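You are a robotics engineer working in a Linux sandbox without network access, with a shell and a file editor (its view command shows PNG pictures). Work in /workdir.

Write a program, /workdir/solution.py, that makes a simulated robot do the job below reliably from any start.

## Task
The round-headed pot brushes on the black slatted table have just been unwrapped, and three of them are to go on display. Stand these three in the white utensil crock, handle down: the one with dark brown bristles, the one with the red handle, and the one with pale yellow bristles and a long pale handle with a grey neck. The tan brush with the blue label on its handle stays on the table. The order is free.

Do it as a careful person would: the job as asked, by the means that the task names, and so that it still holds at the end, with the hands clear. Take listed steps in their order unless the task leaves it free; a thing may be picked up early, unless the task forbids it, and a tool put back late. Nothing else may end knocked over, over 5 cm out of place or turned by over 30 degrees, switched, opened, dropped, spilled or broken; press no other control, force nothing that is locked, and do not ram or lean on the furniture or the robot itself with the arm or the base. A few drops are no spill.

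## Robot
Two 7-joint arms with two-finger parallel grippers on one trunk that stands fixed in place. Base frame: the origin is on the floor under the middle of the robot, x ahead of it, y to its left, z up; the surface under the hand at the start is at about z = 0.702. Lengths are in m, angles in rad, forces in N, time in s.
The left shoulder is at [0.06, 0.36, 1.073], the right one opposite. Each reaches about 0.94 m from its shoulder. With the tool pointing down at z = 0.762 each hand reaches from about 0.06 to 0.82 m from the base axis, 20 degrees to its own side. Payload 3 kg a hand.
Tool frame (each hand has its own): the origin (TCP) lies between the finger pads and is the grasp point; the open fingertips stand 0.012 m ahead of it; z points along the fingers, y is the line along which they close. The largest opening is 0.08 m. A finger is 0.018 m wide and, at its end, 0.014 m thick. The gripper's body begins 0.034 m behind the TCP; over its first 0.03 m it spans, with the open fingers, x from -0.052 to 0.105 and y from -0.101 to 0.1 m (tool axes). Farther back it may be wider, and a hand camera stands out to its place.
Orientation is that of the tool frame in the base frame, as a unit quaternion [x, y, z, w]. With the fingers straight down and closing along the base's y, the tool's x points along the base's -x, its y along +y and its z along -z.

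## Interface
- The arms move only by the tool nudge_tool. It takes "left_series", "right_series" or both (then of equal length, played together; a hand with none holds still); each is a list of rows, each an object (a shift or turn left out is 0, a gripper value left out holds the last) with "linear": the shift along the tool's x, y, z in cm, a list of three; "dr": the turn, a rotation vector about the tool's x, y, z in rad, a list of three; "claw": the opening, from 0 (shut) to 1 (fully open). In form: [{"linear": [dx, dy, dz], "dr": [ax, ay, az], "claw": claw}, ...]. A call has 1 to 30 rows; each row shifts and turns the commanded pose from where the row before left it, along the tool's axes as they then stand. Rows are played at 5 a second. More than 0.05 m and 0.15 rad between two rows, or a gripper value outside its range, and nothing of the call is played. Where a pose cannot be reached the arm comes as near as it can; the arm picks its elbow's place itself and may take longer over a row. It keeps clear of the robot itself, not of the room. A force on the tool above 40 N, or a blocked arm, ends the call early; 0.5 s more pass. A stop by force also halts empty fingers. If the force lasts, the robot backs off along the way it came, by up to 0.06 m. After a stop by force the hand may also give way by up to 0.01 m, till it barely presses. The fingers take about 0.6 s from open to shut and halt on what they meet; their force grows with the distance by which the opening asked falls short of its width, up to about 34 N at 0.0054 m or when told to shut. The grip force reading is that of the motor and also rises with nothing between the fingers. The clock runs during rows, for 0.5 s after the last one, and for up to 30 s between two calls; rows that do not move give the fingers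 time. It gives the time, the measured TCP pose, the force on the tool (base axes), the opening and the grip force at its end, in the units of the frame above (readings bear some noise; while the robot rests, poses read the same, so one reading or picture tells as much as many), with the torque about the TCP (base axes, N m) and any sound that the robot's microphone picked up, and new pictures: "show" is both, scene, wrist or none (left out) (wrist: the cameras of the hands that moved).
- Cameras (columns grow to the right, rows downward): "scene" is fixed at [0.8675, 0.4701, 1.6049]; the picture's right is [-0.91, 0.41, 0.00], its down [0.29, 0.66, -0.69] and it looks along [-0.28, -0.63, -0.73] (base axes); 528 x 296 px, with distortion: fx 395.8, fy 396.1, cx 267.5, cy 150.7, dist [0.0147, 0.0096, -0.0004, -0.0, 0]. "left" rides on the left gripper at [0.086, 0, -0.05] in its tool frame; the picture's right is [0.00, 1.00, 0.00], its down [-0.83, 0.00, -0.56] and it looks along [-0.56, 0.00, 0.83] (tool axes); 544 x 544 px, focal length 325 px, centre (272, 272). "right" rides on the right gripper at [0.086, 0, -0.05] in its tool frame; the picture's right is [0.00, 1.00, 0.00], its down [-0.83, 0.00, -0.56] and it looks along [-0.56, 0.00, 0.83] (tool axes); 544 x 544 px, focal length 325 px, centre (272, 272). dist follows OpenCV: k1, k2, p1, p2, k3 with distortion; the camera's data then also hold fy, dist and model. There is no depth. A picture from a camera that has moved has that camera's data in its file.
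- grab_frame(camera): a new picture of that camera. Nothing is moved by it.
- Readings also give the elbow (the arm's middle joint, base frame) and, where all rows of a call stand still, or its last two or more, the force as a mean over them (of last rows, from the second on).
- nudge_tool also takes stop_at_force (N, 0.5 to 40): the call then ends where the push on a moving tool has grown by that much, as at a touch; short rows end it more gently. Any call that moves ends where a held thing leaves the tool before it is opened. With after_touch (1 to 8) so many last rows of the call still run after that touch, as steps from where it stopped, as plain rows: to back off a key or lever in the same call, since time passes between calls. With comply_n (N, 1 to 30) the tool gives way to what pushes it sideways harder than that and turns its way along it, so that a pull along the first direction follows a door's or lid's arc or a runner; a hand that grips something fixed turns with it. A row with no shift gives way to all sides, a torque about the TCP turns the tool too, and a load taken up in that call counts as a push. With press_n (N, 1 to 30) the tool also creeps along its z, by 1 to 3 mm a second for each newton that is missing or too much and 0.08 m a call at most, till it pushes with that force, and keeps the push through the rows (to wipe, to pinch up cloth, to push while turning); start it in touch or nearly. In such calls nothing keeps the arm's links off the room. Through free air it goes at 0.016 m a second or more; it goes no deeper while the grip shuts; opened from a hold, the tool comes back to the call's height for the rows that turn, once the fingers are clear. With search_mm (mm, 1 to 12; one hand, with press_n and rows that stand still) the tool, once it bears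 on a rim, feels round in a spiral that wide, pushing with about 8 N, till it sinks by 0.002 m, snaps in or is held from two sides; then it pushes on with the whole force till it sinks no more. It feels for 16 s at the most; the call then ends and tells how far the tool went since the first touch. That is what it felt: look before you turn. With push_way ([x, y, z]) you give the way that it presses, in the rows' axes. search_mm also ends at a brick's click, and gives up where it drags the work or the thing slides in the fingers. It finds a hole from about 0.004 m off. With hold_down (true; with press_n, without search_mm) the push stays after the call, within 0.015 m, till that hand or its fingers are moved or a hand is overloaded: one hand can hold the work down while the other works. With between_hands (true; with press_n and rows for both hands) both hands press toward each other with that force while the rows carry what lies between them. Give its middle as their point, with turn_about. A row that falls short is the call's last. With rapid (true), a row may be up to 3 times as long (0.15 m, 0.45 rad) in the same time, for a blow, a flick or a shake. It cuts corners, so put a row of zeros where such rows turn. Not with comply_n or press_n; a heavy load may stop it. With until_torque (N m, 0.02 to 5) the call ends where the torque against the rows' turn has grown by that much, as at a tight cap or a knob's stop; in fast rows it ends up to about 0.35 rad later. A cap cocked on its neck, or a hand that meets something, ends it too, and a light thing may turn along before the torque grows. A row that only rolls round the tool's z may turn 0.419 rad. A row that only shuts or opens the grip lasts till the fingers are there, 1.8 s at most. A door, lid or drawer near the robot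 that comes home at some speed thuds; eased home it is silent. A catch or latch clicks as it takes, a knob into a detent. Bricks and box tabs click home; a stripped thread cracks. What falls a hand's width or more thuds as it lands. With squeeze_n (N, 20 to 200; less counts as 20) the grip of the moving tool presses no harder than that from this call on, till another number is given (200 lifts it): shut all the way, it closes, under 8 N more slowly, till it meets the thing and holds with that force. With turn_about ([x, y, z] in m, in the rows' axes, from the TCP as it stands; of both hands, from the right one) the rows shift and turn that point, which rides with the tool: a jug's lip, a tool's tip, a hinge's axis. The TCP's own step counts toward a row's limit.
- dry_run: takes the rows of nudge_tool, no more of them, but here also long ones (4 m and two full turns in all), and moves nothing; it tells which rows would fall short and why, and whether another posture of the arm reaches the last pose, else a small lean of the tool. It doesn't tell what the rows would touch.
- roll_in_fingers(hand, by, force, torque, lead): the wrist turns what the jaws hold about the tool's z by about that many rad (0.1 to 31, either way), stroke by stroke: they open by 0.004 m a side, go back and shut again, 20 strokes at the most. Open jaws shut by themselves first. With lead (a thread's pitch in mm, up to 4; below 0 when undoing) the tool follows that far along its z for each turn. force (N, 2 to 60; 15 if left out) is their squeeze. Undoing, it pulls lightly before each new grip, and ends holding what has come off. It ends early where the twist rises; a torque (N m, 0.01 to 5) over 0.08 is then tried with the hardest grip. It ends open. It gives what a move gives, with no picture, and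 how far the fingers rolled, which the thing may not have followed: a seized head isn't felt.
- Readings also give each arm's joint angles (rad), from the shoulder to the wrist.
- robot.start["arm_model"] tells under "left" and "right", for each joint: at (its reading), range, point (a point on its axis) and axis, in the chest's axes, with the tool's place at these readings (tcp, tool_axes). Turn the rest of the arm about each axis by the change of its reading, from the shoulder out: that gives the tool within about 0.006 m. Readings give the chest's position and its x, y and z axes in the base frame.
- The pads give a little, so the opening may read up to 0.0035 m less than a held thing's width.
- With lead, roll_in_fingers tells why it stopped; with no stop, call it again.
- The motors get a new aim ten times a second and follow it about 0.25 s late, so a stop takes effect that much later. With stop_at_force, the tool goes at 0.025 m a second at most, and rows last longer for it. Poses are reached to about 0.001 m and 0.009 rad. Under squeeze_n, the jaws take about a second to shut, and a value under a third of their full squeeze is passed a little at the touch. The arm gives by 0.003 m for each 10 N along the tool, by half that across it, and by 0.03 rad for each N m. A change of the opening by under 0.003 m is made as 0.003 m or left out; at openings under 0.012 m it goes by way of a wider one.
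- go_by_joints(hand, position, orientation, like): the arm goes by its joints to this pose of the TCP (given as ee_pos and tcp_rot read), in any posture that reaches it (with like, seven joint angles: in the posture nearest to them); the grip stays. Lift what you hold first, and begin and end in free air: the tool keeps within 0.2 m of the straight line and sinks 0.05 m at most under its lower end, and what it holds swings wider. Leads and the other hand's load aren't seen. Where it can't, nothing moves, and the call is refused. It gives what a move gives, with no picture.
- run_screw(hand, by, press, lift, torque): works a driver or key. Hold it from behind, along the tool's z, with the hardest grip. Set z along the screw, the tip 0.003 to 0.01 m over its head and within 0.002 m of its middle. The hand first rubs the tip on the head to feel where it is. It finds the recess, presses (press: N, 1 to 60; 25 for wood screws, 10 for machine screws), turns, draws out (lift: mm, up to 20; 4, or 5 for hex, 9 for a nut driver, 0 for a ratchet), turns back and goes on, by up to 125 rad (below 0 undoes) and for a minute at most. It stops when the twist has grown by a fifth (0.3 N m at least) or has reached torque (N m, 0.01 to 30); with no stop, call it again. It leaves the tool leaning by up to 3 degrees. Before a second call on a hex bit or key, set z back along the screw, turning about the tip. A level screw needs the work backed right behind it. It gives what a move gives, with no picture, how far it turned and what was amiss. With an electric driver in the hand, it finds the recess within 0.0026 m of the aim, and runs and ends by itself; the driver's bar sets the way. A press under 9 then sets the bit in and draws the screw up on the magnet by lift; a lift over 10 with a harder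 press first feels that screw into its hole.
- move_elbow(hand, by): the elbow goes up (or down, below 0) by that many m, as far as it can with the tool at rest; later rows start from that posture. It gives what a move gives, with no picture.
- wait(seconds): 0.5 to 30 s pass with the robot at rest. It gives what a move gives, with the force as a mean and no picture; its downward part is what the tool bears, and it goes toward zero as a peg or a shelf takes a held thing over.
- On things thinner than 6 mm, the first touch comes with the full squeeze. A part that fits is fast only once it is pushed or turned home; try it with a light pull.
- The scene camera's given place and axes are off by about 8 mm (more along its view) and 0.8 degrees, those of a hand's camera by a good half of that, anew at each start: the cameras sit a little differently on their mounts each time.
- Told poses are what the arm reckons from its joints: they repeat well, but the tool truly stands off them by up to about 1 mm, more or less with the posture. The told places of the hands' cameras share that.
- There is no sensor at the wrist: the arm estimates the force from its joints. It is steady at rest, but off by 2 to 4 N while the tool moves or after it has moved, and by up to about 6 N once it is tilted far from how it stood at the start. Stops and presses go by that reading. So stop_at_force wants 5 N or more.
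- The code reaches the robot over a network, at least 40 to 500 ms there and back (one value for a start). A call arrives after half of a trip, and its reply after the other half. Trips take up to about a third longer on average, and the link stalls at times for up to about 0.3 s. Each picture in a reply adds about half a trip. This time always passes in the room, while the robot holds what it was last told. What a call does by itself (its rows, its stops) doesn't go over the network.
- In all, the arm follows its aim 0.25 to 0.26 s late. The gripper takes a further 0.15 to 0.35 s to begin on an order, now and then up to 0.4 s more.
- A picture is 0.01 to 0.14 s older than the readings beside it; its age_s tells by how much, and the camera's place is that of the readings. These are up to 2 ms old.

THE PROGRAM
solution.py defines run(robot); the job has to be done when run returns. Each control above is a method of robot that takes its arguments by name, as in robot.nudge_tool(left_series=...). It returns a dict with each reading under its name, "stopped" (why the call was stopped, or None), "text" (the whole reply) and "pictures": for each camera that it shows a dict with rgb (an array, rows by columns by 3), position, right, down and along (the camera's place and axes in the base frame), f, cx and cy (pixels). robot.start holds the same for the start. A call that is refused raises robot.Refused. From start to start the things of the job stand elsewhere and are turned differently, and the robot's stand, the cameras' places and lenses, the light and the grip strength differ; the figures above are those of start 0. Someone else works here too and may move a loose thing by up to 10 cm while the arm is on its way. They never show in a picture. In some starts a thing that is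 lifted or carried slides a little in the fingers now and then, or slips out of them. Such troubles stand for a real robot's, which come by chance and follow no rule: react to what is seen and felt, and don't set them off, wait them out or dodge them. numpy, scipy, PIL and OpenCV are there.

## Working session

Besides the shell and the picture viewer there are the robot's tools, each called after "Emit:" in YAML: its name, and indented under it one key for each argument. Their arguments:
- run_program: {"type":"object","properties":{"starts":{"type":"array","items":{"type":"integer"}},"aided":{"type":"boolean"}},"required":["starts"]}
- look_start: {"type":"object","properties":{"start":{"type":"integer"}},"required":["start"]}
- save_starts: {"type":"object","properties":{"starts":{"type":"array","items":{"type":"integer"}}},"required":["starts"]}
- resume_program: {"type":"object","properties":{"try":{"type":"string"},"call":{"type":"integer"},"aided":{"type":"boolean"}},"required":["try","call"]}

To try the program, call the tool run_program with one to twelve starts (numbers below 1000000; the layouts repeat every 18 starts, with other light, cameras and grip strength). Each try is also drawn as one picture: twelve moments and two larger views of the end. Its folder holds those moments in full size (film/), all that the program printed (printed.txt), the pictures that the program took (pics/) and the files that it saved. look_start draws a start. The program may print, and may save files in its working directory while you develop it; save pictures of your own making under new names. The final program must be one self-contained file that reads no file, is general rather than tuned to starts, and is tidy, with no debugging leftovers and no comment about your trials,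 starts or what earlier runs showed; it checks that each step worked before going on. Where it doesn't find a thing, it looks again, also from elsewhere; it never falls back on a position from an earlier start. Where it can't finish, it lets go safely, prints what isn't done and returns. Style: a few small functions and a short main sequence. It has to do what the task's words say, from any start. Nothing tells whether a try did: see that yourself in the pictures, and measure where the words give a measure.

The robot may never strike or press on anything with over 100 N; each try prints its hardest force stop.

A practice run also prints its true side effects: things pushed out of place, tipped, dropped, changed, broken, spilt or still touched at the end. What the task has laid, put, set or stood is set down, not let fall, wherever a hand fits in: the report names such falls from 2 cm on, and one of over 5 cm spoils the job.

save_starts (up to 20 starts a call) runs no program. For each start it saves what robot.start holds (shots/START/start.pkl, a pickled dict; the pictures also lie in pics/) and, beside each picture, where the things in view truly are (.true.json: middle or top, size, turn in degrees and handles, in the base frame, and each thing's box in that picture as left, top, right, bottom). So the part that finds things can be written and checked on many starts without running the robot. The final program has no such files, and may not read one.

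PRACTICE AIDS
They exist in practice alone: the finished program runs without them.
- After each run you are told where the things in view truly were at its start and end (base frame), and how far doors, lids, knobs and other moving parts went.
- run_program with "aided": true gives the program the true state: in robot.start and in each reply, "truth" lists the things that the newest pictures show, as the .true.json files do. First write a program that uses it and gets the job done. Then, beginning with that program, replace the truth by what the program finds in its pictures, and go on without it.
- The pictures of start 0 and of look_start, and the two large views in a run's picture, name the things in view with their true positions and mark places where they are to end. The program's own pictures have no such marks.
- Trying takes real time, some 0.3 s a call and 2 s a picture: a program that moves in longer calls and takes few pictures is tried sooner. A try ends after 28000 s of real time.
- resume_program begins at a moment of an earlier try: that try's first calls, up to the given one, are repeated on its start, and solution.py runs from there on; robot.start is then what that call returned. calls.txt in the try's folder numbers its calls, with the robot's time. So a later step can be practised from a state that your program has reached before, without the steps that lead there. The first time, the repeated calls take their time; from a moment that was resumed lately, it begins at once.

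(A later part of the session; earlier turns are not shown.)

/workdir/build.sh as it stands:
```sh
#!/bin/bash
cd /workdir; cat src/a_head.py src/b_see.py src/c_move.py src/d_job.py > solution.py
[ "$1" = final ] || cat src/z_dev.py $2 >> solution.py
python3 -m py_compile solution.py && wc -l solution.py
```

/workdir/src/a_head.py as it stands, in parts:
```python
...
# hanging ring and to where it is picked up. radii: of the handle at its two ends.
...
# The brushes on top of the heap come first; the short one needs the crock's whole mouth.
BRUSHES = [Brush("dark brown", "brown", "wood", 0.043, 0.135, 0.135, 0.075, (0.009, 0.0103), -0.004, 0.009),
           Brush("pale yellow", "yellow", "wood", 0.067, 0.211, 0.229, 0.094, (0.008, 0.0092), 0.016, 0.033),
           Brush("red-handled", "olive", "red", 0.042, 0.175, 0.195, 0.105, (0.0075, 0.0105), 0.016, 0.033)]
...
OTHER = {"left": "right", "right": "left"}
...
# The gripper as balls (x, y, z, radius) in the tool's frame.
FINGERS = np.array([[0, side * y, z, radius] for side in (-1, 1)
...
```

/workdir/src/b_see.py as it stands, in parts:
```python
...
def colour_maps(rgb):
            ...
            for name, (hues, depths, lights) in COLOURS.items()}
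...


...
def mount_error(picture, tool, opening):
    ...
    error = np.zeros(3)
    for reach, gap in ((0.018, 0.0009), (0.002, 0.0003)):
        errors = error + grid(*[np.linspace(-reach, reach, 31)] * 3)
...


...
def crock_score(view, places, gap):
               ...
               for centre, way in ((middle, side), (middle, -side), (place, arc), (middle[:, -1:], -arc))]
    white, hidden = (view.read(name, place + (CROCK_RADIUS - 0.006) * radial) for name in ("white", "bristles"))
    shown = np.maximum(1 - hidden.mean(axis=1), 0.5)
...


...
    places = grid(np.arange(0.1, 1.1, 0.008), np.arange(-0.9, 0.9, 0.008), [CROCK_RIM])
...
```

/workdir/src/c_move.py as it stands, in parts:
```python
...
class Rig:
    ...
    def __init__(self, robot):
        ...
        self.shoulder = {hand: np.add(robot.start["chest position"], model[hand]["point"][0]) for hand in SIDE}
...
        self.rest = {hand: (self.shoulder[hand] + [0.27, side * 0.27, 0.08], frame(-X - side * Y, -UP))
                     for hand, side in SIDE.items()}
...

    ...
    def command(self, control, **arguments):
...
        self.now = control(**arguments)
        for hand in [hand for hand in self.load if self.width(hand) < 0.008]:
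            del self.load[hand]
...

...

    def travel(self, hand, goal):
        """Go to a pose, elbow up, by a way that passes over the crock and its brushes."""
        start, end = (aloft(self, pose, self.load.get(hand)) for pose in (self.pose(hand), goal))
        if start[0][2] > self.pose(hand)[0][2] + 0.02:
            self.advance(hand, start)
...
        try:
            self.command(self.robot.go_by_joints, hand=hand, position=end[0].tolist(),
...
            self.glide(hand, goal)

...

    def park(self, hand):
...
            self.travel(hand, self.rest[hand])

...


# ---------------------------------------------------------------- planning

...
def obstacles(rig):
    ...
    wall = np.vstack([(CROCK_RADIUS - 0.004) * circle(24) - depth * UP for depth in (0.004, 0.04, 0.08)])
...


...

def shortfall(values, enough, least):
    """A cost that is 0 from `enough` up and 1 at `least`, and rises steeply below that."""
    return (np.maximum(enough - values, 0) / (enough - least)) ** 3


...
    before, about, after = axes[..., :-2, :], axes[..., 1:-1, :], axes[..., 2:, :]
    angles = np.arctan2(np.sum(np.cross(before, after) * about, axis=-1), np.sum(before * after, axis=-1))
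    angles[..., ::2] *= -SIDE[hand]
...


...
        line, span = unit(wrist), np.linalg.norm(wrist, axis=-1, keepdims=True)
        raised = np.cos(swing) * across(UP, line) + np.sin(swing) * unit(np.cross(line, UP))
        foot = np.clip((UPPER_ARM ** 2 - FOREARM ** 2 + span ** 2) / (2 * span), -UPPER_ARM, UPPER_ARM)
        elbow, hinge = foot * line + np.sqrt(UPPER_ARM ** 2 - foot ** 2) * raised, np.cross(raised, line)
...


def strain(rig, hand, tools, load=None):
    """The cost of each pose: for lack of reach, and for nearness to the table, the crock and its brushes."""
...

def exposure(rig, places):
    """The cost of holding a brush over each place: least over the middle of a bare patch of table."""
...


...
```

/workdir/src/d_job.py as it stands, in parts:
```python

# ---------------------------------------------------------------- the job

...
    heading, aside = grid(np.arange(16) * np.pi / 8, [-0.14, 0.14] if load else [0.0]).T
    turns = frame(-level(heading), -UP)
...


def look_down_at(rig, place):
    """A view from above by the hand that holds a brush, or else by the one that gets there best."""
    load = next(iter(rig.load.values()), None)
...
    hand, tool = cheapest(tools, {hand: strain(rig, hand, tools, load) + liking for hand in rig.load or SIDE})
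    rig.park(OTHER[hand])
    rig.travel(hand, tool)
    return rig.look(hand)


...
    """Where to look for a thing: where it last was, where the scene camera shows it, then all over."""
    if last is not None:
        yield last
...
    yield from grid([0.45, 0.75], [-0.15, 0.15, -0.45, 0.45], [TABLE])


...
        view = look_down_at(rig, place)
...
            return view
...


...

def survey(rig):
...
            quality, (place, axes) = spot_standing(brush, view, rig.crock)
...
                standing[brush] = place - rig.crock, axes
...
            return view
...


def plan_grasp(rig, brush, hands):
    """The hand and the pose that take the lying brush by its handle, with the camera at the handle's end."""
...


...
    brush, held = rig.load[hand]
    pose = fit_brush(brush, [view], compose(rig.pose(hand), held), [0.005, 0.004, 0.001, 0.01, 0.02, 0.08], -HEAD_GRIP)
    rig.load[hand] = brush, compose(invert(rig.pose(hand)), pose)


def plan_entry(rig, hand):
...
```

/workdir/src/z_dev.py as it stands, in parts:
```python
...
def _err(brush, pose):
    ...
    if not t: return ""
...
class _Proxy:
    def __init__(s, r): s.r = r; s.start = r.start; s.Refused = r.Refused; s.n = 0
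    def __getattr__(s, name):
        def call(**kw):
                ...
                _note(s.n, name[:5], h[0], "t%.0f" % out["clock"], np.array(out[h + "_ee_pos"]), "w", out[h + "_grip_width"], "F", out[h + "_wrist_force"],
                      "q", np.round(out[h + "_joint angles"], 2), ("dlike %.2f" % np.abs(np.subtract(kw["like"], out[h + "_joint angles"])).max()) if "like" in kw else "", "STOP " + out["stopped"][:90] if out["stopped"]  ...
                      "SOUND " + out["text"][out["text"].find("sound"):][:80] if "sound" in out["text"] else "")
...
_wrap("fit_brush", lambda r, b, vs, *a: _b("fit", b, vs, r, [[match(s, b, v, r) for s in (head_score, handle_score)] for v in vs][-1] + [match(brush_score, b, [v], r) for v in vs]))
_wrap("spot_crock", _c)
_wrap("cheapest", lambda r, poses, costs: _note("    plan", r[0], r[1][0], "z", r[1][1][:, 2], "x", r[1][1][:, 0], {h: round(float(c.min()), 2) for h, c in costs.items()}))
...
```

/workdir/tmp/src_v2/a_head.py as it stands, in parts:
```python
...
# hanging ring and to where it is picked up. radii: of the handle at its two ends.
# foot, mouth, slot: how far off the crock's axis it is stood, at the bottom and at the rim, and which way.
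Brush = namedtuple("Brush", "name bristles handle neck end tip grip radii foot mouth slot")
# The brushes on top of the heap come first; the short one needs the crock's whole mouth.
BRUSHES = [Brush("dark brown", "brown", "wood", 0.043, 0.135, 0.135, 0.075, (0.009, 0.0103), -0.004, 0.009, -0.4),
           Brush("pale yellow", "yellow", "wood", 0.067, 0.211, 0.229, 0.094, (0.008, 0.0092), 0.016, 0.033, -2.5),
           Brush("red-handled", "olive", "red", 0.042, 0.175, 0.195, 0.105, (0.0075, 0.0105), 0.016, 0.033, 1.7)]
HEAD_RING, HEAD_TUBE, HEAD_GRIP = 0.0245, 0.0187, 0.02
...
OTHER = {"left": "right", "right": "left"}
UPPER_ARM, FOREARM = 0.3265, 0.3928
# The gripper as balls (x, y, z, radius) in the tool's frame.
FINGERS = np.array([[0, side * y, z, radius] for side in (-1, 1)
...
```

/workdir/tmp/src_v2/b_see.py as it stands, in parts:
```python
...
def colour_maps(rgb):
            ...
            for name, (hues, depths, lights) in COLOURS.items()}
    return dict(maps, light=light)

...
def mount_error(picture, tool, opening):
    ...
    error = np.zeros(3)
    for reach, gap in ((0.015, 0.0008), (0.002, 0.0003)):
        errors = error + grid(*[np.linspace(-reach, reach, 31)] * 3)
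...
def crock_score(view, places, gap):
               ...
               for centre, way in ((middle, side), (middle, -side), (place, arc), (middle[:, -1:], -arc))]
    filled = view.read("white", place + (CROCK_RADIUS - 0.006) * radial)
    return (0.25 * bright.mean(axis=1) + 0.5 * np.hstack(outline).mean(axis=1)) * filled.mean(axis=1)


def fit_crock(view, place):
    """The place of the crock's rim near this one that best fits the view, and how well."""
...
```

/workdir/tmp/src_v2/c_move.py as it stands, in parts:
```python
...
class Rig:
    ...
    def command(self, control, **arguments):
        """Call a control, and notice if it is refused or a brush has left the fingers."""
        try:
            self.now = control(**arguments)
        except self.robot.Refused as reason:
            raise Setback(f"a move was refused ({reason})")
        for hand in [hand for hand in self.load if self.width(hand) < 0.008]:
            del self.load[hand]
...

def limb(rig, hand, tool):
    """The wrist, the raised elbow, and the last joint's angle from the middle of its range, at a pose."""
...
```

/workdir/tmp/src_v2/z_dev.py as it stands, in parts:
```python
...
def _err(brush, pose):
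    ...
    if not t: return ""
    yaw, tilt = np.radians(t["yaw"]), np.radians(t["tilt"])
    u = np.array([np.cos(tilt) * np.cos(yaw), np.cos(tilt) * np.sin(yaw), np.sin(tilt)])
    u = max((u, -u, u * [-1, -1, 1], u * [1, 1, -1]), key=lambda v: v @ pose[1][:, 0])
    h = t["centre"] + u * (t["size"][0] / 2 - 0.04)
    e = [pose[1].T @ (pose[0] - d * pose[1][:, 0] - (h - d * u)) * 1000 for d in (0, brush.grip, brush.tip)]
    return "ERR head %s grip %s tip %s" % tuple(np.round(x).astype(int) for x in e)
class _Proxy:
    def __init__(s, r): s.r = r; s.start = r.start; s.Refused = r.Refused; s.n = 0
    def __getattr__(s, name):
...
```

```bash
cd /workdir && python3 - <<'EOF'
import re
def sub(path, old, new):
    s=open(path).read(); assert s.count(old)==1,(path,old[:60],s.count(old)); open(path,'w').write(s.replace(old,new))
A,B,C,D=['src/'+f for f in ('a_head.py','b_see.py','c_move.py','d_job.py')]
sub(A,'''# foot, mouth, slot: how far off the crock's axis it is stood, at the bottom and at the rim, and which way.
Brush = namedtuple("Brush", "name bristles handle neck end tip grip radii foot mouth slot")''',
'''# foot, mouth: how far off the crock's axis it is stood, at the bottom and at the rim.
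Brush = namedtuple("Brush", "name bristles handle neck end tip grip radii foot mouth")''')
sub(A,', -0.004, 0.009, -0.4)',', -0.004, 0.009)');sub(A,', 0.016, 0.033, -2.5)',', 0.016, 0.033)');sub(A,', 0.016, 0.033, 1.7)',', 0.016, 0.033)')
sub(A,'''UPPER_ARM, FOREARM = 0.3265, 0.3928
''','''# The arm's links, and the tangents of the angles by which their joints' axes are set off from them.
UPPER_ARM, FOREARM, UPPER_SKEW, FORE_SKEW, WRIST_OFFSET, HAND_LENGTH = 0.3265, 0.3928, -0.2605, 0.2144, 0.088, 0.207
''')
sub(B,'''    return dict(maps, light=light)''','''    return dict(maps, light=light, bristles=np.max([maps[brush.bristles] for brush in BRUSHES], axis=0))''')
sub(B,'''    filled = view.read("white", place + (CROCK_RADIUS - 0.006) * radial)
    return (0.25 * bright.mean(axis=1) + 0.5 * np.hstack(outline).mean(axis=1)) * filled.mean(axis=1)
''','''    white, hidden = (view.read(name, place + (CROCK_RADIUS - 0.006) * radial) for name in ("white", "bristles"))
    shown = np.maximum(1 - hidden.mean(axis=1), 0.5)
    return ((0.25 * bright + 0.5 * (np.hstack(outline).mean(axis=1) / shown)[:, None]) * white).mean(axis=1) / shown
''')
s=open(B).read();i=s.index('def fit_crock')
open(B,'w').write(s[:i]+'''def spot_crock(view, near=None):
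    """The likeliest place of the crock's rim in one view, anywhere or near a place, and how well it fits."""
    places = grid(np.arange(0.1, 1.1, 0.008), np.arange(-0.9, 0.9, 0.008), [CROCK_RIM])
    if near is not None:
        places = places[np.linalg.norm(places - near, axis=1) < 0.13]
    places = np.array([place + maximise(lambda shifts, gap: crock_score(view, place + shifts, gap + 0.001), [0.006, 0.006, 0])
                       for place in places[peaks(places, crock_score(view, places, 0.006), 3, 0.02)]])
    scores = crock_score(view, places, 0.003)
    return scores.max(), places[scores.argmax()]
''')
sub(B,'((0.015, 0.0008), (0.002, 0.0003))','((0.018, 0.0009), (0.002, 0.0003))')

sub(C,'''        self.rest = {''','''        self.ranges = np.array(model["left"]["range"])
        self.rest = {''')
sub(C,'''        """Call a control, and notice if it is refused or a brush has left the fingers."""
        try:
            self.now = control(**arguments)
        except self.robot.Refused as reason:
            raise Setback(f"a move was refused ({reason})")
''','''        """Call a control, and notice if a brush has left the fingers."""
        self.now = control(**arguments)
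''')
s=open(C).read();i=s.index('    def travel(');j=s.index('# ---------------------------------------------------------------- planning')
s=s[:i]+'''    def travel(self, hand, goal):
        """Go to a pose, elbow up, by a way that passes over the crock and its brushes."""
        start, end = (aloft(self, pose, self.load.get(hand)) for pose in (self.pose(hand), goal))
        if start[0][2] > self.pose(hand)[0][2] + 0.02:
            self.advance(hand, start)
        angles = posture(self, hand, (end[0][None], end[1][None]))[-1][0]
        try:
            self.command(self.robot.go_by_joints, hand=hand, position=end[0].tolist(),
                         orientation=Rotation.from_matrix(end[1]).as_quat().tolist(), like=angles.tolist())
        except self.robot.Refused:
            self.glide(hand, end)
        if np.linalg.norm(goal[0] - self.pose(hand)[0]) > 0.004:
            self.glide(hand, goal)

    def parked(self, hand):
        return np.linalg.norm(self.pose(hand)[0] - self.rest[hand][0]) < 0.02

    def park(self, hand):
        if not self.parked(hand):
            self.travel(hand, self.rest[hand])

    def withdraw(self, hand):
        """Open the fingers wide enough to let go, draw them back and park the hand."""
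        if not self.parked(hand):
            self.grip(hand, max(self.width(hand), 0.05))
            self.advance(hand, shifted(self.pose(hand), -0.1 * UP))
            self.park(hand)


'''+s[j:]
i=s.index('def limb(');j=s.index('def exposure(')
s=s[:i]+'''def shortfall(values, enough, least):
    """A cost that is 0 from `enough` up and 1 at `least`, and rises steeply below that."""
    return (np.maximum(enough - values, 0) / (enough - least)) ** 3


def joint_angles(rig, hand, tools, elbow, hinge, fore):
    """The seven angles of an arm, from its elbow's place and axis and its forearm's axis."""
    upper, axis = unit(elbow + UPPER_SKEW * np.cross(hinge, elbow)), tools[1][..., 2]
    lift = unit(np.cross(UP, upper))
    lift *= np.sign(np.sum(lift * hinge, axis=-1, keepdims=True))
    axes = np.stack(np.broadcast_arrays(Y, UP, lift, upper, hinge, fore, unit(np.cross(fore, axis)), axis, tools[1][..., 1]), -2)
    before, about, after = axes[..., :-2, :], axes[..., 1:-1, :], axes[..., 2:, :]
    angles = np.arctan2(np.sum(np.cross(before, after) * about, axis=-1), np.sum(before * after, axis=-1))
    angles[..., ::2] *= -SIDE[hand]
    least = rig.ranges.mean(axis=1) - np.pi
    return least + (angles - least) % (2 * np.pi)


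def posture(rig, hand, tools):
    """For each pose the cost of reaching it, and the wrist, the elbow and the joint angles that do so best."""
    swing, axis = np.linspace(-0.9, 0.9, 7)[:, None, None], tools[1][..., 2]
    fore = heel = tools[0] - HAND_LENGTH * axis - rig.shoulder[hand]
    for _ in range(4):
        wrist = heel - WRIST_OFFSET * across(fore, axis)
        line, span = unit(wrist), np.linalg.norm(wrist, axis=-1, keepdims=True)
        raised = np.cos(swing) * across(UP, line) + np.sin(swing) * unit(np.cross(line, UP))
        foot = np.clip((UPPER_ARM ** 2 - FOREARM ** 2 + span ** 2) / (2 * span), -UPPER_ARM, UPPER_ARM)
        elbow, hinge = foot * line + np.sqrt(UPPER_ARM ** 2 - foot ** 2) * raised, np.cross(raised, line)
        fore = unit(wrist - elbow + FORE_SKEW * np.cross(hinge, wrist - elbow))
    angles = joint_angles(rig, hand, tools, elbow, hinge, fore)
    room = np.minimum(angles - rig.ranges[:, 0], rig.ranges[:, 1] - angles)
    costs = (shortfall(UPPER_ARM + FOREARM - span[..., 0], 0.05, 0.012) + shortfall(room, 0.55, 0.15).sum(axis=-1)
             + shortfall(np.linalg.norm(wrist[..., :2], axis=-1), 0.32, 0.18) + shortfall(angles[..., 5], 0.55, 0.2)
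             + 0.7 * swing[..., 0] ** 2)
    best = costs.argmin(axis=0), np.arange(costs.shape[1])
    return costs[best], rig.shoulder[hand] + wrist[best], rig.shoulder[hand] + elbow[best], angles[best]


def strain(rig, hand, tools, load=None):
    """The cost of each pose: for lack of reach, and for nearness to the table, the crock and its brushes."""
    cost, wrist, elbow, _ = posture(rig, hand, tools)
    cost += shortfall(lowest(placed(PALM, tools)) - TABLE, 0.04, 0.012)
    arm = np.linspace(wrist, elbow, 6, axis=1)
    balls = np.hstack([placed(hand_balls(load), tools), np.dstack([arm, np.full(arm.shape[:2], 0.07)])])
    for others in obstacles(rig):
        gaps = (cdist(balls[..., :3].reshape(-1, 3), others[:, :3]) - others[:, 3]).min(axis=1)
        cost += shortfall((gaps.reshape(len(balls), -1) - balls[..., 3]).min(axis=1), 0.035, 0.0)
    for place in rig.blocked:
        cost += 3 * np.exp(-np.sum((tools[0] - place) ** 2, axis=1) / 0.015 ** 2)
    return cost


'''+s[j:]
s=s.replace('''    sets = [np.column_stack([wall, np.full(len(wall), 0.004)])]
    sets += [placed(brush_balls(brush), pose) for brush, pose in rig.standing.items()]
    return [balls[balls[:, 2] > -0.09] + [*rig.crock, 0] for balls in sets]''','''    brushes = [placed(brush_balls(brush), pose) for brush, pose in rig.standing.items()]
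    sets = [np.column_stack([wall, np.full(len(wall), 0.004)])] + [balls[balls[:, 2] > -0.055] for balls in brushes]
    return [balls + [*rig.crock, 0] for balls in sets]''')
open(C,'w').write(s)

open(D,'w').write('''
# ---------------------------------------------------------------- the job

def viewpoints(rig, place, height, load=None):
    """Poses all round a place from which a hand's camera looks down at it, past what the hand holds."""
    heading, aside = grid(np.arange(16) * np.pi / 8, [-0.14, 0.14] if load else [0.0]).T
    turns = frame(-level(heading), -UP)
    places, _ = aloft(rig, (place * [1, 1, 0] + height * UP + aside[:, None] * turns[:, :, 1], turns), load)
    return places + (0.42 * (places[:, 2:] - place[2]) - 0.065) * turns[:, :, 0], turns


def look_down_at(rig, place):
    """A view from above by the hand that holds a brush, or else by the one that gets there best."""
    load = next(iter(rig.load.values()), None)
    tools = viewpoints(rig, place, 1.12, load)
    liking = 0.1 * tools[1][:, 0, 0] + (2 * exposure(rig, tools[0]) if load else 0)
    hand, tool = cheapest(tools, {hand: strain(rig, hand, tools, load) + liking for hand in rig.load or SIDE})
    rig.park(OTHER[hand])
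    rig.travel(hand, tool)
    return rig.look(hand)


def guesses(rig, spot, last):
    """Where to look for a thing: where it last was, where the scene camera shows it, then all over."""
    if last is not None:
        yield last
    yield spot(rig.look("scene"))
    yield from grid([0.45, 0.75], [-0.15, 0.15, -0.45, 0.45], [TABLE])


def find_crock(rig):
    """Look for the crock with a hand's camera until it is seen well; the view."""
    for place in guesses(rig, lambda view: spot_crock(view)[1], rig.crock):
        view = look_down_at(rig, place)
        quality, place = spot_crock(view)
        if quality > 0.45:
            rig.crock = place
            return view
    raise Setback("the crock was not found")


def find_brush(rig, brush):
    """Look for a brush on the table with a hand's camera until it is seen well."""
    last = rig.lying[brush][0] if brush in rig.lying else None
    for place in guesses(rig, lambda view: shifted(spot_brush(brush, view)[1], -brush.grip * X)[0], last):
        quality, pose = spot_brush(brush, look_down_at(rig, place))
        if quality > 0.5:
            rig.lying[brush] = pose
            return
    raise Setback("it was not found on the table")


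def survey(rig):
    """Find the crock and see which brushes stand in it, if need be from several sides; the first view."""
    rig.standing, first = dict(rig.standing), find_crock(rig)
    unseen = [brush for brush in rig.offered if all(brush != held for held, _ in rig.load.values())]
    for aside in (0, 0.12, -0.12):
        view = look_down_at(rig, rig.crock + aside * Y) if aside and unseen else first
        for brush in list(unseen):
            quality, (place, axes) = spot_standing(brush, view, rig.crock)
            if quality > 0.4:
                rig.standing[brush] = place - rig.crock, axes
                unseen.remove(brush)
    for brush in unseen:
        rig.standing.pop(brush, None)
    return first


def plan_grasp(rig, brush, hands):
    """The hand and the pose that take the lying brush by its handle, with the camera at the handle's end."""
    place, axes = rig.lying[brush]
    slide, lean, roll = grid([-0.005, 0, 0.012, 0.024, 0.036], np.radians(range(0, 17, 4)), np.radians(range(-20, 21, 5))).T
    turns = frame(-axes[:, 0], -UP) @ turn(roll[:, None] * X) @ turn(-lean[:, None] * Y)
    tools = shifted((place - (brush.grip + slide[:, None]) * axes[:, 0], turns), -0.002 * UP)
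    above = aloft(rig, tools, (brush, compose(invert((tools[0][0], turns[0])), (place, axes))), -turns[:, :, 2])
    over_crock = rig.crock + 0.3 * UP + 0.04 * circle(8), frame(-circle(8), -UP)
    liking = ((slide / 0.035) ** 2 + (lean / 0.25) ** 2 + (roll / 0.2) ** 2
              + shortfall(lowest(placed(FINGERS, tools)) - TABLE, 0.002, -0.003))
    return cheapest(tools, {hand: strain(rig, hand, tools) + strain(rig, hand, above) + liking
                            + posture(rig, OTHER[hand], over_crock)[0].min() for hand in hands})


def look_across(rig, hand, brush):
    """Two views of the lying brush, one from each side of its handle."""
    place, axes = shifted(rig.lying[brush], -brush.grip * X)
    tools = viewpoints(rig, place, 0.96)
    asides = [aside * unit(np.cross(UP, axes[:, 0])) for aside in (-0.06, 0.06)]
    costs = sum(strain(rig, hand, (tools[0] + aside, tools[1])) for aside in asides) + 0.5 * tools[1][:, :, 0] @ axes[:, 0]
    _, (middle, heading) = cheapest(tools, {hand: costs})
    views = []
    for aside in asides:
        rig.travel(hand, (middle + aside, heading))
        views.append(rig.look(hand))
    return views


def confirm(rig, brush, views, spread):
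    """Fit the lying brush to these views; it must show well in each of them."""
    rig.lying[brush] = fit_brush(brush, views, rig.lying[brush], spread, brush.grip)
    if min(match(brush_score, brush, [view], rig.lying[brush]) for view in views) < 0.45:
        raise Setback("it is no longer where it was")


def pick_up(rig, brush):
    """Find the brush, take it by the handle and lift it; the hand that holds it."""
    find_brush(rig, brush)
    hand, _ = plan_grasp(rig, brush, SIDE)
    rig.park(OTHER[hand])
    rig.grip(hand, 0.036)
    views = look_across(rig, hand, brush)
    confirm(rig, brush, views, [0.008, 0.005, 0.008, 0.2, 0.06, 0.04])
    _, grasp = plan_grasp(rig, brush, [hand])
    rig.travel(hand, aloft(rig, grasp, None, -grasp[1][:, 2]))
    rig.glide(hand, shifted(grasp, -0.05 * UP))
    confirm(rig, brush, views + [rig.look(hand)], [0.002, 0.003, 0.002, 0.05, 0.015, 0.015])
    _, grasp = plan_grasp(rig, brush, [hand])
    rig.glide(hand, grasp, stop_at_force=8)
    if not 0.011 < rig.grip(hand, 0) < 0.025:
        rig.blocked.append(grasp[0])
        raise Setback("the fingers did not close on the handle")
    rig.load[hand] = brush, compose(invert(rig.pose(hand)), rig.lying[brush])
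    rig.glide(hand, shifted(grasp, -0.08 * UP), step=0.015)
    rig.advance(hand, aloft(rig, grasp, rig.load[hand], -grasp[1][:, 2]))
    return hand


def head_grip(hand):
    """A brush's pose in the frame of the tool that holds its head by the faces."""
    return HEAD_GRIP * UP, frame(-UP, -SIDE[hand] * Y)


def plan_offer(rig, giver, peeks):
    """The pose in which the giver holds the head up toward the other hand, over bare table."""
    taker, (brush, held) = OTHER[giver], rig.load[giver]
    ahead, aside, swerve = grid(np.arange(0.4, 0.76, 0.05), np.arange(-0.5, 0.51, 0.05), [-0.5, 0, 0.5]).T
    heads = np.column_stack([ahead, aside, 0 * ahead + TABLE]), frame(level(SIDE[taker] * np.pi / 2 + swerve) + UP, UP)
    offers = aloft(rig, compose(heads, invert(held)), (brush, held))
    takes = compose(compose(offers, held), invert(head_grip(taker)))
    costs = (strain(rig, giver, offers) + strain(rig, giver, shifted(offers, -0.1 * UP)) + strain(rig, taker, takes)
             + sum(strain(rig, taker, shifted(takes, peek)) for peek in peeks) / len(peeks)
             + 3 * exposure(rig, offers[0]) + 0.3 * swerve ** 2)
    return cheapest(offers, {giver: costs})[1]


def hand_over(rig, giver):
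    """Pass the brush to the other hand, which takes its head by the faces; that hand."""
    taker, (brush, held) = OTHER[giver], rig.load[giver]
    taken, peeks = head_grip(taker), ([0.11, 0, -0.11], [-0.03, 0, -0.1])
    rig.withdraw(taker)
    rig.travel(giver, plan_offer(rig, giver, peeks))
    rig.grip(taker, 0.08)
    pose, views = compose(rig.pose(giver), held), []
    for peek in peeks:
        (rig.glide if views else rig.travel)(taker, shifted(compose(pose, invert(taken)), peek))
        views.append(rig.look(taker))
    pose = fit_brush(brush, views, pose, [0.01, 0.003, 0.004, 0.2, 0.1, 0.03], brush.grip)
    if min(match(head_score, brush, view, pose) for view in views) < 0.3:
        raise Setback("its head is not seen in the hand")
    rig.load[giver] = brush, compose(invert(rig.pose(giver)), pose)
    rig.glide(taker, shifted(compose(pose, invert(taken)), -0.05 * UP))
    rig.glide(taker, compose(pose, invert(taken)), stop_at_force=8)
    if not 0.025 < rig.grip(taker, 0) < 0.04:
        raise Setback("the fingers did not close on the head")
    rig.load[taker] = brush, taken
    rig.withdraw(giver)
    return taker


def regard_load(rig, hand, view):
    """Fit the brush that hangs by its head to the hand's own view."""
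    brush, held = rig.load[hand]
    tool = view.tool
    pose = fit_brush(brush, [view], compose(tool, held), [0.005, 0.004, 0.001, 0.01, 0.02, 0.08], -HEAD_GRIP)
    rig.load[hand] = brush, compose(invert(tool), pose)


def plan_entry(rig, hand):
    """The pose, from the crock's rim, in which the held brush stands on the bottom, clear of the others."""
    brush, held = load = rig.load[hand]
    way, roll = grid(np.arange(36) * np.pi / 18, np.arange(12) * np.pi / 6).T
    feet = (CROCK_FLOOR - CROCK_RIM) * UP + brush.foot * level(way)
    axes = unit(brush.mouth * level(way) - feet)
    poses = feet + brush.tip * axes, frame(axes, level(way + roll))
    tools = compose((rig.crock + poses[0], poses[1]), invert(held))
    costs = sum(strain(rig, hand, (tools[0] + rise * axes, tools[1]), load) for rise in (0, 0.04, 0.08))
    costs += strain(rig, hand, aloft(rig, tools, load, axes)) + 0.05 * tools[1][:, 0, 0] + 0.4 * np.sin(roll) ** 2
    costs += sum(3 * (level(way) @ across(place, UP) + 0.5) ** 2 for place, _ in rig.standing.values())
    return cheapest(poses, {hand: costs})[1]


def lower_into_crock(rig, hand):
    """Bring the handle's tip into the crock's mouth and down to its bottom."""
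    def tool_at(rise):
        return compose((rig.crock + place + rise * axes[:, 0], axes), invert(rig.load[hand][1]))

    brush = rig.load[hand][0]
    regard_load(rig, hand, survey(rig))
    if brush not in rig.offered:
        rig.offered.append(brush)
    place, axes = plan_entry(rig, hand)
    rig.travel(hand, aloft(rig, tool_at(0), rig.load[hand], axes[:, 0]))
    for rise in (0.135, 0.025):
        view = rig.look(hand)
        regard_load(rig, hand, view)
        (quality, rig.crock), before = spot_crock(view, rig.crock), rig.crock
        if quality < 0.25 or np.linalg.norm(rig.crock - before) > 0.012:
            raise Setback("the crock is no longer where it was")
        if rig.advance(hand, tool_at(rise), stop_at_force=8) > 0.006:
            break
    else:
        rig.advance(hand, tool_at(-0.01), step=0.003, stop_at_force=5)
    if (rig.pose(hand)[0] - tool_at(0)[0]) @ axes[:, 0] > 0.016:
        rig.blocked.append(tool_at(0)[0])
        raise Setback("the handle did not reach the bottom")
    return hand


def let_go(rig, hand):
    """Open the fingers a little and lift them off the standing brush."""
    rig.grip(hand, rig.width(hand) + 0.013)
    rig.advance(hand, (rig.pose(hand)[0] + 0.12 * UP, rig.pose(hand)[1]))


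def persist(step, rig, hand):
    """Do a step with the held brush, and try it again after a setback while the hand still has it."""
    for _ in range(4):
        try:
            return step(rig, hand)
        except Setback:
            if hand not in rig.load:
                raise
    return step(rig, hand)


def put_down(rig, hand):
    """Lower the held brush to the table near where it lay, until it touches."""
    brush, held = load = rig.load[hand]
    place, axes = shifted(rig.lying[brush], -brush.grip * X)
    swerve, roll = grid(np.arange(-6, 6) * np.pi / 6, np.arange(4) * np.pi / 2).T
    turns = turn(swerve[:, None] * UP) @ frame(axes[:, 0] * [1, 1, 0] + 0.2 * UP, UP) @ turn(roll[:, None] * X)
    tools = compose(shifted((place + 0.02 * UP, turns), brush.grip * X), invert(held))
    _, goal = cheapest(tools, {hand: strain(rig, hand, tools, load) + np.abs(swerve)})
    rig.travel(hand, aloft(rig, goal, load))
    rig.advance(hand, (goal[0] - 0.04 * UP, goal[1]), stop_at_force=6)


def clear_hands(rig):
    """Let go of whatever is held, gently, and take both hands away."""
    for hand in sorted(SIDE, key=lambda hand: hand in rig.load):
        with suppress(Setback):
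            if hand in rig.load:
                put_down(rig, hand)
        with suppress(Setback):
            rig.withdraw(hand)


def run(robot):
    rig, tried = Rig(robot), []
    for tries_left in range(14, -1, -1):
        try:
            survey(rig)
            missing = [brush for brush in BRUSHES if brush not in rig.standing]
            if not missing or not tries_left:
                break
            tried.append(min(missing, key=lambda brush: tried.count(brush) // 4))
            hand = persist(hand_over, rig, pick_up(rig, tried[-1]))
            let_go(rig, persist(lower_into_crock, rig, hand))
        except Setback as setback:
            print(f"Setback{' with the ' + tried[-1].name + ' brush' if tried else ''}: {setback}.")
            clear_hands(rig)
    clear_hands(rig)
    missing = [brush.name for brush in BRUSHES if brush not in rig.standing]
    print(f"Not done: no {' and no '.join(missing)} brush stands in the crock." if missing
          else "All three brushes stand in the crock.")
''')
# survey needs no first view: the load is fitted to a view of its own
sub(D,'''    brush, held = rig.load[hand]
    tool = view.tool
    pose = fit_brush(brush, [view], compose(tool, held), [0.005, 0.004, 0.001, 0.01, 0.02, 0.08], -HEAD_GRIP)
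    rig.load[hand] = brush, compose(invert(tool), pose)
''','''    brush, held = rig.load[hand]
    pose = fit_brush(brush, [view], compose(rig.pose(hand), held), [0.005, 0.004, 0.001, 0.01, 0.02, 0.08], -HEAD_GRIP)
    rig.load[hand] = brush, compose(invert(rig.pose(hand)), pose)
''')
s=open(D).read();i=s.index('def survey(');j=s.index('def plan_grasp(')
s=s[:i]+'''def survey(rig):
    """Find the crock and see which brushes stand in it, if need be from several sides; the last view."""
    view, standing = find_crock(rig), {}
    expected = [brush for brush in rig.offered if all(brush != held for held, _ in rig.load.values())]
    for aside in (0.12, -0.12, None):
        for brush in [brush for brush in expected if brush not in standing]:
            quality, (place, axes) = spot_standing(brush, view, rig.crock)
            if quality > 0.4:
                standing[brush] = place - rig.crock, axes
        if len(standing) == len(expected) or aside is None:
            rig.standing = standing
            return view
        view = look_down_at(rig, rig.crock + aside * Y)


'''+s[j:]
open(D,'w').write(s)
Z='src/z_dev.py'
sub(Z,'_wrap("spot_crock", _c); _wrap("fit_crock", _c)','_wrap("spot_crock", _c)')
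sub(Z,'''"q", np.round(out[h + "_joint angles"], 2), ("like7 %.2f" % kw["like"][6]) if "like" in kw else "",''','''"q", np.round(out[h + "_joint angles"], 2), ("dlike %.2f" % np.abs(np.subtract(kw["like"], out[h + "_joint angles"])).max()) if "like" in kw else "",''')
sub(Z,'''    yaw, tilt = np.radians(t["yaw"]), np.radians(t["tilt"])
    u = np.array([np.cos(tilt) * np.cos(yaw), np.cos(tilt) * np.sin(yaw), np.sin(tilt)])
    u = max((u, -u, u * [-1, -1, 1], u * [1, 1, -1]), key=lambda v: v @ pose[1][:, 0])
    h = t["centre"] + u * (t["size"][0] / 2 - 0.04)
    e = [pose[1].T @ (pose[0] - d * pose[1][:, 0] - (h - d * u)) * 1000 for d in (0, brush.grip, brush.tip)]
    return "ERR head %s grip %s tip %s" % tuple(np.round(x).astype(int) for x in e)
''','''    return "ERR %s" % np.round(1000 * pose[1].T @ (pose[0] - (t["size"][0] / 2 - 0.04) * pose[1][:, 0] - t["centre"])).astype(int)
''')
EOF
./build.sh && python3 tmp/t3.py
```

```text
822 solution.py
 0 [ 0.532 -2.183  5.607] [ 0.53  -1.061 -6.037] | r s0.075 z[ 0.304  0.093 -0.948] | r s0.094 z[ 0.221  0.011 -0.975] | r s0.105 z[ 0.098  0.038 -0.994]
 1 [ 3.856 -3.568 -8.534] [ 0.534 -0.299  4.953] | r s0.087 z[ 0.304  0.093 -0.948] | r s0.094 z[ 0.221  0.011 -0.975] | r s0.117 z[ 0.098  0.038 -0.994]
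 2 [ -2.513  -7.525 -16.426] [-3.322 -3.936 -5.595] | l s0.075 z[ 0.094  0.287 -0.953] | l s0.089 z[ 0.076  0.225 -0.971] | l s0.100 z[ 0.068  0.064 -0.996]
 3 [ 1.73  -1.973  1.241] [-0.791  5.229 -1.772] | r s0.087 z[ 0.304  0.093 -0.948] | r s0.094 z[ 0.221  0.011 -0.975] | r s0.117 z[ 0.098  0.038 -0.994]
 4 [-3.866  0.199  3.035] [4.533 0.443 0.777] | l s0.087 z[ 0.329  0.009 -0.944] | r s0.094 z[ 0.221  0.011 -0.975] | r s0.117 z[ 0.098  0.038 -0.994]
 5 [-4.799 -0.975  1.435] [-2.933 -1.244  2.54 ] | l s0.075 z[ 0.118  0.222 -0.968] | l s0.094 z[ 0.149  0.164 -0.975] | l s0.105 z[ 0.014  0.032 -0.999]
 6 [ 0.927 -2.639 -7.75 ] [-3.873  1.155 -5.978] | l s0.075 z[ 0.24   0.073 -0.968] | r s0.094 z[ 0.221  0.011 -0.975] | r s0.105 z[ 0.033  0.013 -0.999]
 7 [-1.213 -1.563 -7.666] [-4.531 -0.44   4.696] | l s0.075 z[ 0.24   0.073 -0.968] | r s0.094 z[ 0.221  0.011 -0.975] | l s0.105 z[ 0.033  0.013 -0.999]
 8 [-3.328 -3.066 -0.955] [-4.262 -2.678  4.634] | r s0.075 z[ 0.304  0.093 -0.948] | r s0.094 z[ 0.221  0.011 -0.975] | r s0.105 z[ 0.098  0.038 -0.994]
 9 [ 0.661 -3.57  -2.102] [3.466 0.739 3.411] | r s0.087 z[ 0.304  0.093 -0.948] | r s0.094 z[ 0.221  0.011 -0.975] | r s0.117 z[ 0.098  0.038 -0.994]
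10 [ 0.266 -0.175 -0.927] [-0.937  3.492 -6.814] | l s0.075 z[ 0.24   0.073 -0.968] | r s0.094 z[ 0.221  0.011 -0.975] | l s0.105 z[ 0.033  0.013 -0.999]
11 [1.192 0.549 4.888] [ -1.457   2.614 -14.33 ] | r s0.087 z[ 0.304  0.093 -0.948] | r s0.094 z[ 0.221  0.011 -0.975] | r s0.117 z[ 0.098  0.038 -0.994]
12 [ 2.802  4.375 -1.211] [-0.127 -2.451 -2.322] | l s0.075 z[ 0.24   0.073 -0.968] | l s0.094 z[ 0.221  0.011 -0.975] | l s0.105 z[ 0.033  0.013 -0.999]
13 [-0.66   1.95  -5.452] [ 1.203  6.428 -5.619] | l s0.075 z[ 0.24   0.073 -0.968] | r s0.094 z[ 0.221  0.011 -0.975] | r s0.105 z[ 0.033  0.013 -0.999]
14 [-0.402  1.61   5.931] [ 4.139  1.914 -3.527] | r s0.087 z[ 0.304  0.093 -0.948] | r s0.094 z[ 0.221  0.011 -0.975] | r s0.117 z[ 0.098  0.038 -0.994]
15 [-2.139 -3.478 -3.655] [-1.741 -2.408 -6.164] | l s0.075 z[ 0.24   0.073 -0.968] | l s0.094 z[ 0.221  0.011 -0.975] | l s0.105 z[ 0.033  0.013 -0.999]
16 [ 4.793 -4.023  2.106] [-5.473 -3.767 -6.77 ] | r s0.087 z[ 0.304  0.093 -0.948] | r s0.094 z[ 0.221  0.011 -0.975] | r s0.117 z[ 0.098  0.038 -0.994]
17 [ 4.398 -0.728 -6.293] [1.334 3.972 2.222] | r s0.075 z[ 0.304  0.093 -0.948] | r s0.094 z[ 0.221  0.011 -0.975] | r s0.105 z[ 0.098  0.038 -0.994]
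```

```bash
cd /workdir && sed -i 's/max(self.width(hand), 0.05))/max(self.width(hand), 0.045))/' src/c_move.py && ./build.sh
```

```text
822 solution.py
```

Emit:
run_program:
  starts: [198,199,200,202,203,213]
  aided: true

```text
start 198: the program ran to its end; ended at 245 s after 128 calls; force stops 0; side effects: none; picture: runs/007_start198/film.png
truly, at the start (base frame, m): coir pot brush middle [0.827, -0.029, 0.746], turned 16.0 degrees; utensil crock middle [0.476, -0.051, 0.782], turned -22.0 degrees; nylon pot brush middle [0.798, -0.102, 0.739], turned 4.0 degrees; red-handled pot brush middle [0.806, -0.049, 0.716], turned 21.0 degrees; sauce ladle sleeve middle [0.649, -0.335, 0.709]
truly, at the end (base frame, m): coir pot brush middle [0.47, -0.066, 0.799], turned -107.0 degrees; utensil crock middle [0.476, -0.051, 0.782], turned -22.0 degrees; nylon pot brush middle [0.509, -0.025, 0.843], turned 44.0 degrees; red-handled pot brush middle [0.444, -0.029, 0.827], turned 165.0 degrees
All three brushes stand in the crock.

start 199: the program ran to its end; ended at 371 s after 167 calls; force stops 0; side effects: none; picture: runs/007_start199/film.png
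truly, at the start (base frame, m): coir pot brush middle [0.827, 0.021, 0.746], turned 16.0 degrees; utensil crock middle [0.38, -0.284, 0.782], turned 86.0 degrees; nylon pot brush middle [0.798, -0.052, 0.739], turned 4.0 degrees; red-handled pot brush middle [0.806, 0.001, 0.716], turned 21.0 degrees
truly, at the end (base frame, m): coir pot brush middle [0.827, 0.022, 0.744], turned 12.0 degrees; utensil crock middle [0.38, -0.284, 0.782], turned 86.0 degrees; nylon pot brush middle [0.358, -0.277, 0.824], turned 163.0 degrees; red-handled pot brush middle [0.806, 0.0, 0.716], turned 22.0 degrees
Setback with the dark brown brush: the hand was held up.
Setback with the dark brown brush: the hand was held up.
Setback with the dark brown brush: the hand was held up.
Setback with the dark brown brush: the hand was held up.
Setback with the red-handled brush: the hand was held up.
Setback with the red-handled brush: the hand was held up.
Setback with the red-handled brush: the hand was held up.
Setback with the red-handled brush: the hand was held up.
Setback with the dark brown brush: the hand was held up.
Setback with the dark brown brush: the hand was held up.
Setback with the dark brown brush: the hand was held up.
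Setback with the dark brown brush: the hand was held up.
Setback with the red-handled brush: the hand was held up.
Not done: no dark brown and no red-handled brush stands in the crock.

start 200: the program ran to its end; ended at 256 s after 129 calls; force stops 0; side effects: none; picture: runs/007_start200/film.png
truly, at the start (base frame, m): coir pot brush middle [0.679, 0.127, 0.746], turned 106.0 degrees; utensil crock middle [0.693, -0.19, 0.782], turned -43.0 degrees; nylon pot brush middle [0.752, 0.098, 0.739], turned 94.0 degrees; red-handled pot brush middle [0.699, 0.106, 0.716], turned 111.0 degrees
truly, at the end (base frame, m): coir pot brush middle [0.695, -0.207, 0.799], turned -101.0 degrees; utensil crock middle [0.693, -0.19, 0.782], turned -43.0 degrees; nylon pot brush middle [0.665, -0.159, 0.842], turned 131.0 degrees; red-handled pot brush middle [0.714, -0.16, 0.827], turned 48.0 degrees
All three brushes stand in the crock.

start 202: the program ran to its end; ended at 269 s after 138 calls; force stops 0; side effects: none; picture: runs/007_start202/film.png
truly, at the start (base frame, m): coir pot brush middle [0.827, 0.021, 0.746], turned 16.0 degrees; utensil crock middle [0.541, -0.09, 0.782], turned -141.0 degrees; nylon pot brush middle [0.798, -0.052, 0.739], turned 4.0 degrees; red-handled pot brush middle [0.806, 0.001, 0.716], turned 21.0 degrees
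truly, at the end (base frame, m): coir pot brush middle [0.796, 0.043, 0.727], turned 29.0 degrees; utensil crock middle [0.541, -0.09, 0.782], turned -141.0 degrees; nylon pot brush middle [0.735, -0.057, 0.729], turned 16.0 degrees; red-handled pot brush middle [0.805, 0.002, 0.716], turned 21.0 degrees
Setback with the dark brown brush: the hand was held up.
Setback with the dark brown brush: the hand was held up.
Setback with the dark brown brush: the hand was held up.
Setback with the dark brown brush: the hand was held up.
Setback with the pale yellow brush: it slipped out of the fingers.
Setback with the pale yellow brush: the hand was held up.
Setback with the pale yellow brush: the hand was held up.
Setback with the pale yellow brush: the hand was held up.
Setback with the red-handled brush: the hand was held up.
Setback with the red-handled brush: the hand was held up.
Setback with the red-handled brush: the hand was held up.
Setback with the red-handled brush: the hand was held up.
Setback with the dark brown brush: the hand was held up.
Setback with the dark brown brush: the hand was held up.
Not done: no dark brown and no pale yellow and no red-handled brush stands in the crock.

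start 203: the program ran to its end; ended at 592 s after 298 calls; force stops 0; side effects: none; picture: runs/007_start203/film.png
truly, at the start (base frame, m): coir pot brush middle [0.64, 0.6, 0.746], turned 61.0 degrees; utensil crock middle [0.532, 0.028, 0.782], turned 66.0 degrees; nylon pot brush middle [0.672, 0.528, 0.739], turned 49.0 degrees; red-handled pot brush middle [0.64, 0.571, 0.716], turned 66.0 degrees
truly, at the end (base frame, m): coir pot brush middle [0.528, 0.012, 0.799], turned -103.0 degrees; utensil crock middle [0.532, 0.029, 0.782], turned 66.0 degrees; nylon pot brush middle [0.546, 0.069, 0.842], turned 67.0 degrees; red-handled pot brush middle [0.497, 0.047, 0.827], turned 147.0 degrees
Setback with the dark brown brush: it slipped out of the fingers.
Setback with the dark brown brush: it is no longer where it was.
Setback with the red-handled brush: it slipped out of the fingers.
Setback with the dark brown brush: it is no longer where it was.
Setback with the pale yellow brush: the hand was held up.
All three brushes stand in the crock.

start 213: the program ran to its end; ended at 241 s after 129 calls; force stops 0; side effects: none; picture: runs/007_start213/film.png
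truly, at the start (base frame, m): coir pot brush middle [0.777, 0.171, 0.746], turned 16.0 degrees; utensil crock middle [0.295, -0.169, 0.782], turned 126.0 degrees; nylon pot brush middle [0.748, 0.098, 0.739], turned 4.0 degrees; red-handled pot brush middle [0.756, 0.151, 0.716], turned 21.0 degrees; laundry brush middle [0.775, -0.139, 0.738], turned 5.0 degrees; flat brush sleeve middle [0.678, -0.2, 0.71]; sauce ladle sleeve middle [0.599, -0.135, 0.709]; laundry brush sleeve middle [0.772, -0.139, 0.718]; laundry brush middle [0.777, -0.138, 0.714], turned 2.0 degrees
truly, at the end (base frame, m): coir pot brush middle [0.309, -0.16, 0.799], turned 24.0 degrees; utensil crock middle [0.295, -0.169, 0.782], turned 126.0 degrees; nylon pot brush middle [0.314, -0.208, 0.842], turned -60.0 degrees; red-handled pot brush middle [0.265, -0.143, 0.827], turned 140.0 degrees
All three brushes stand in the crock.
```

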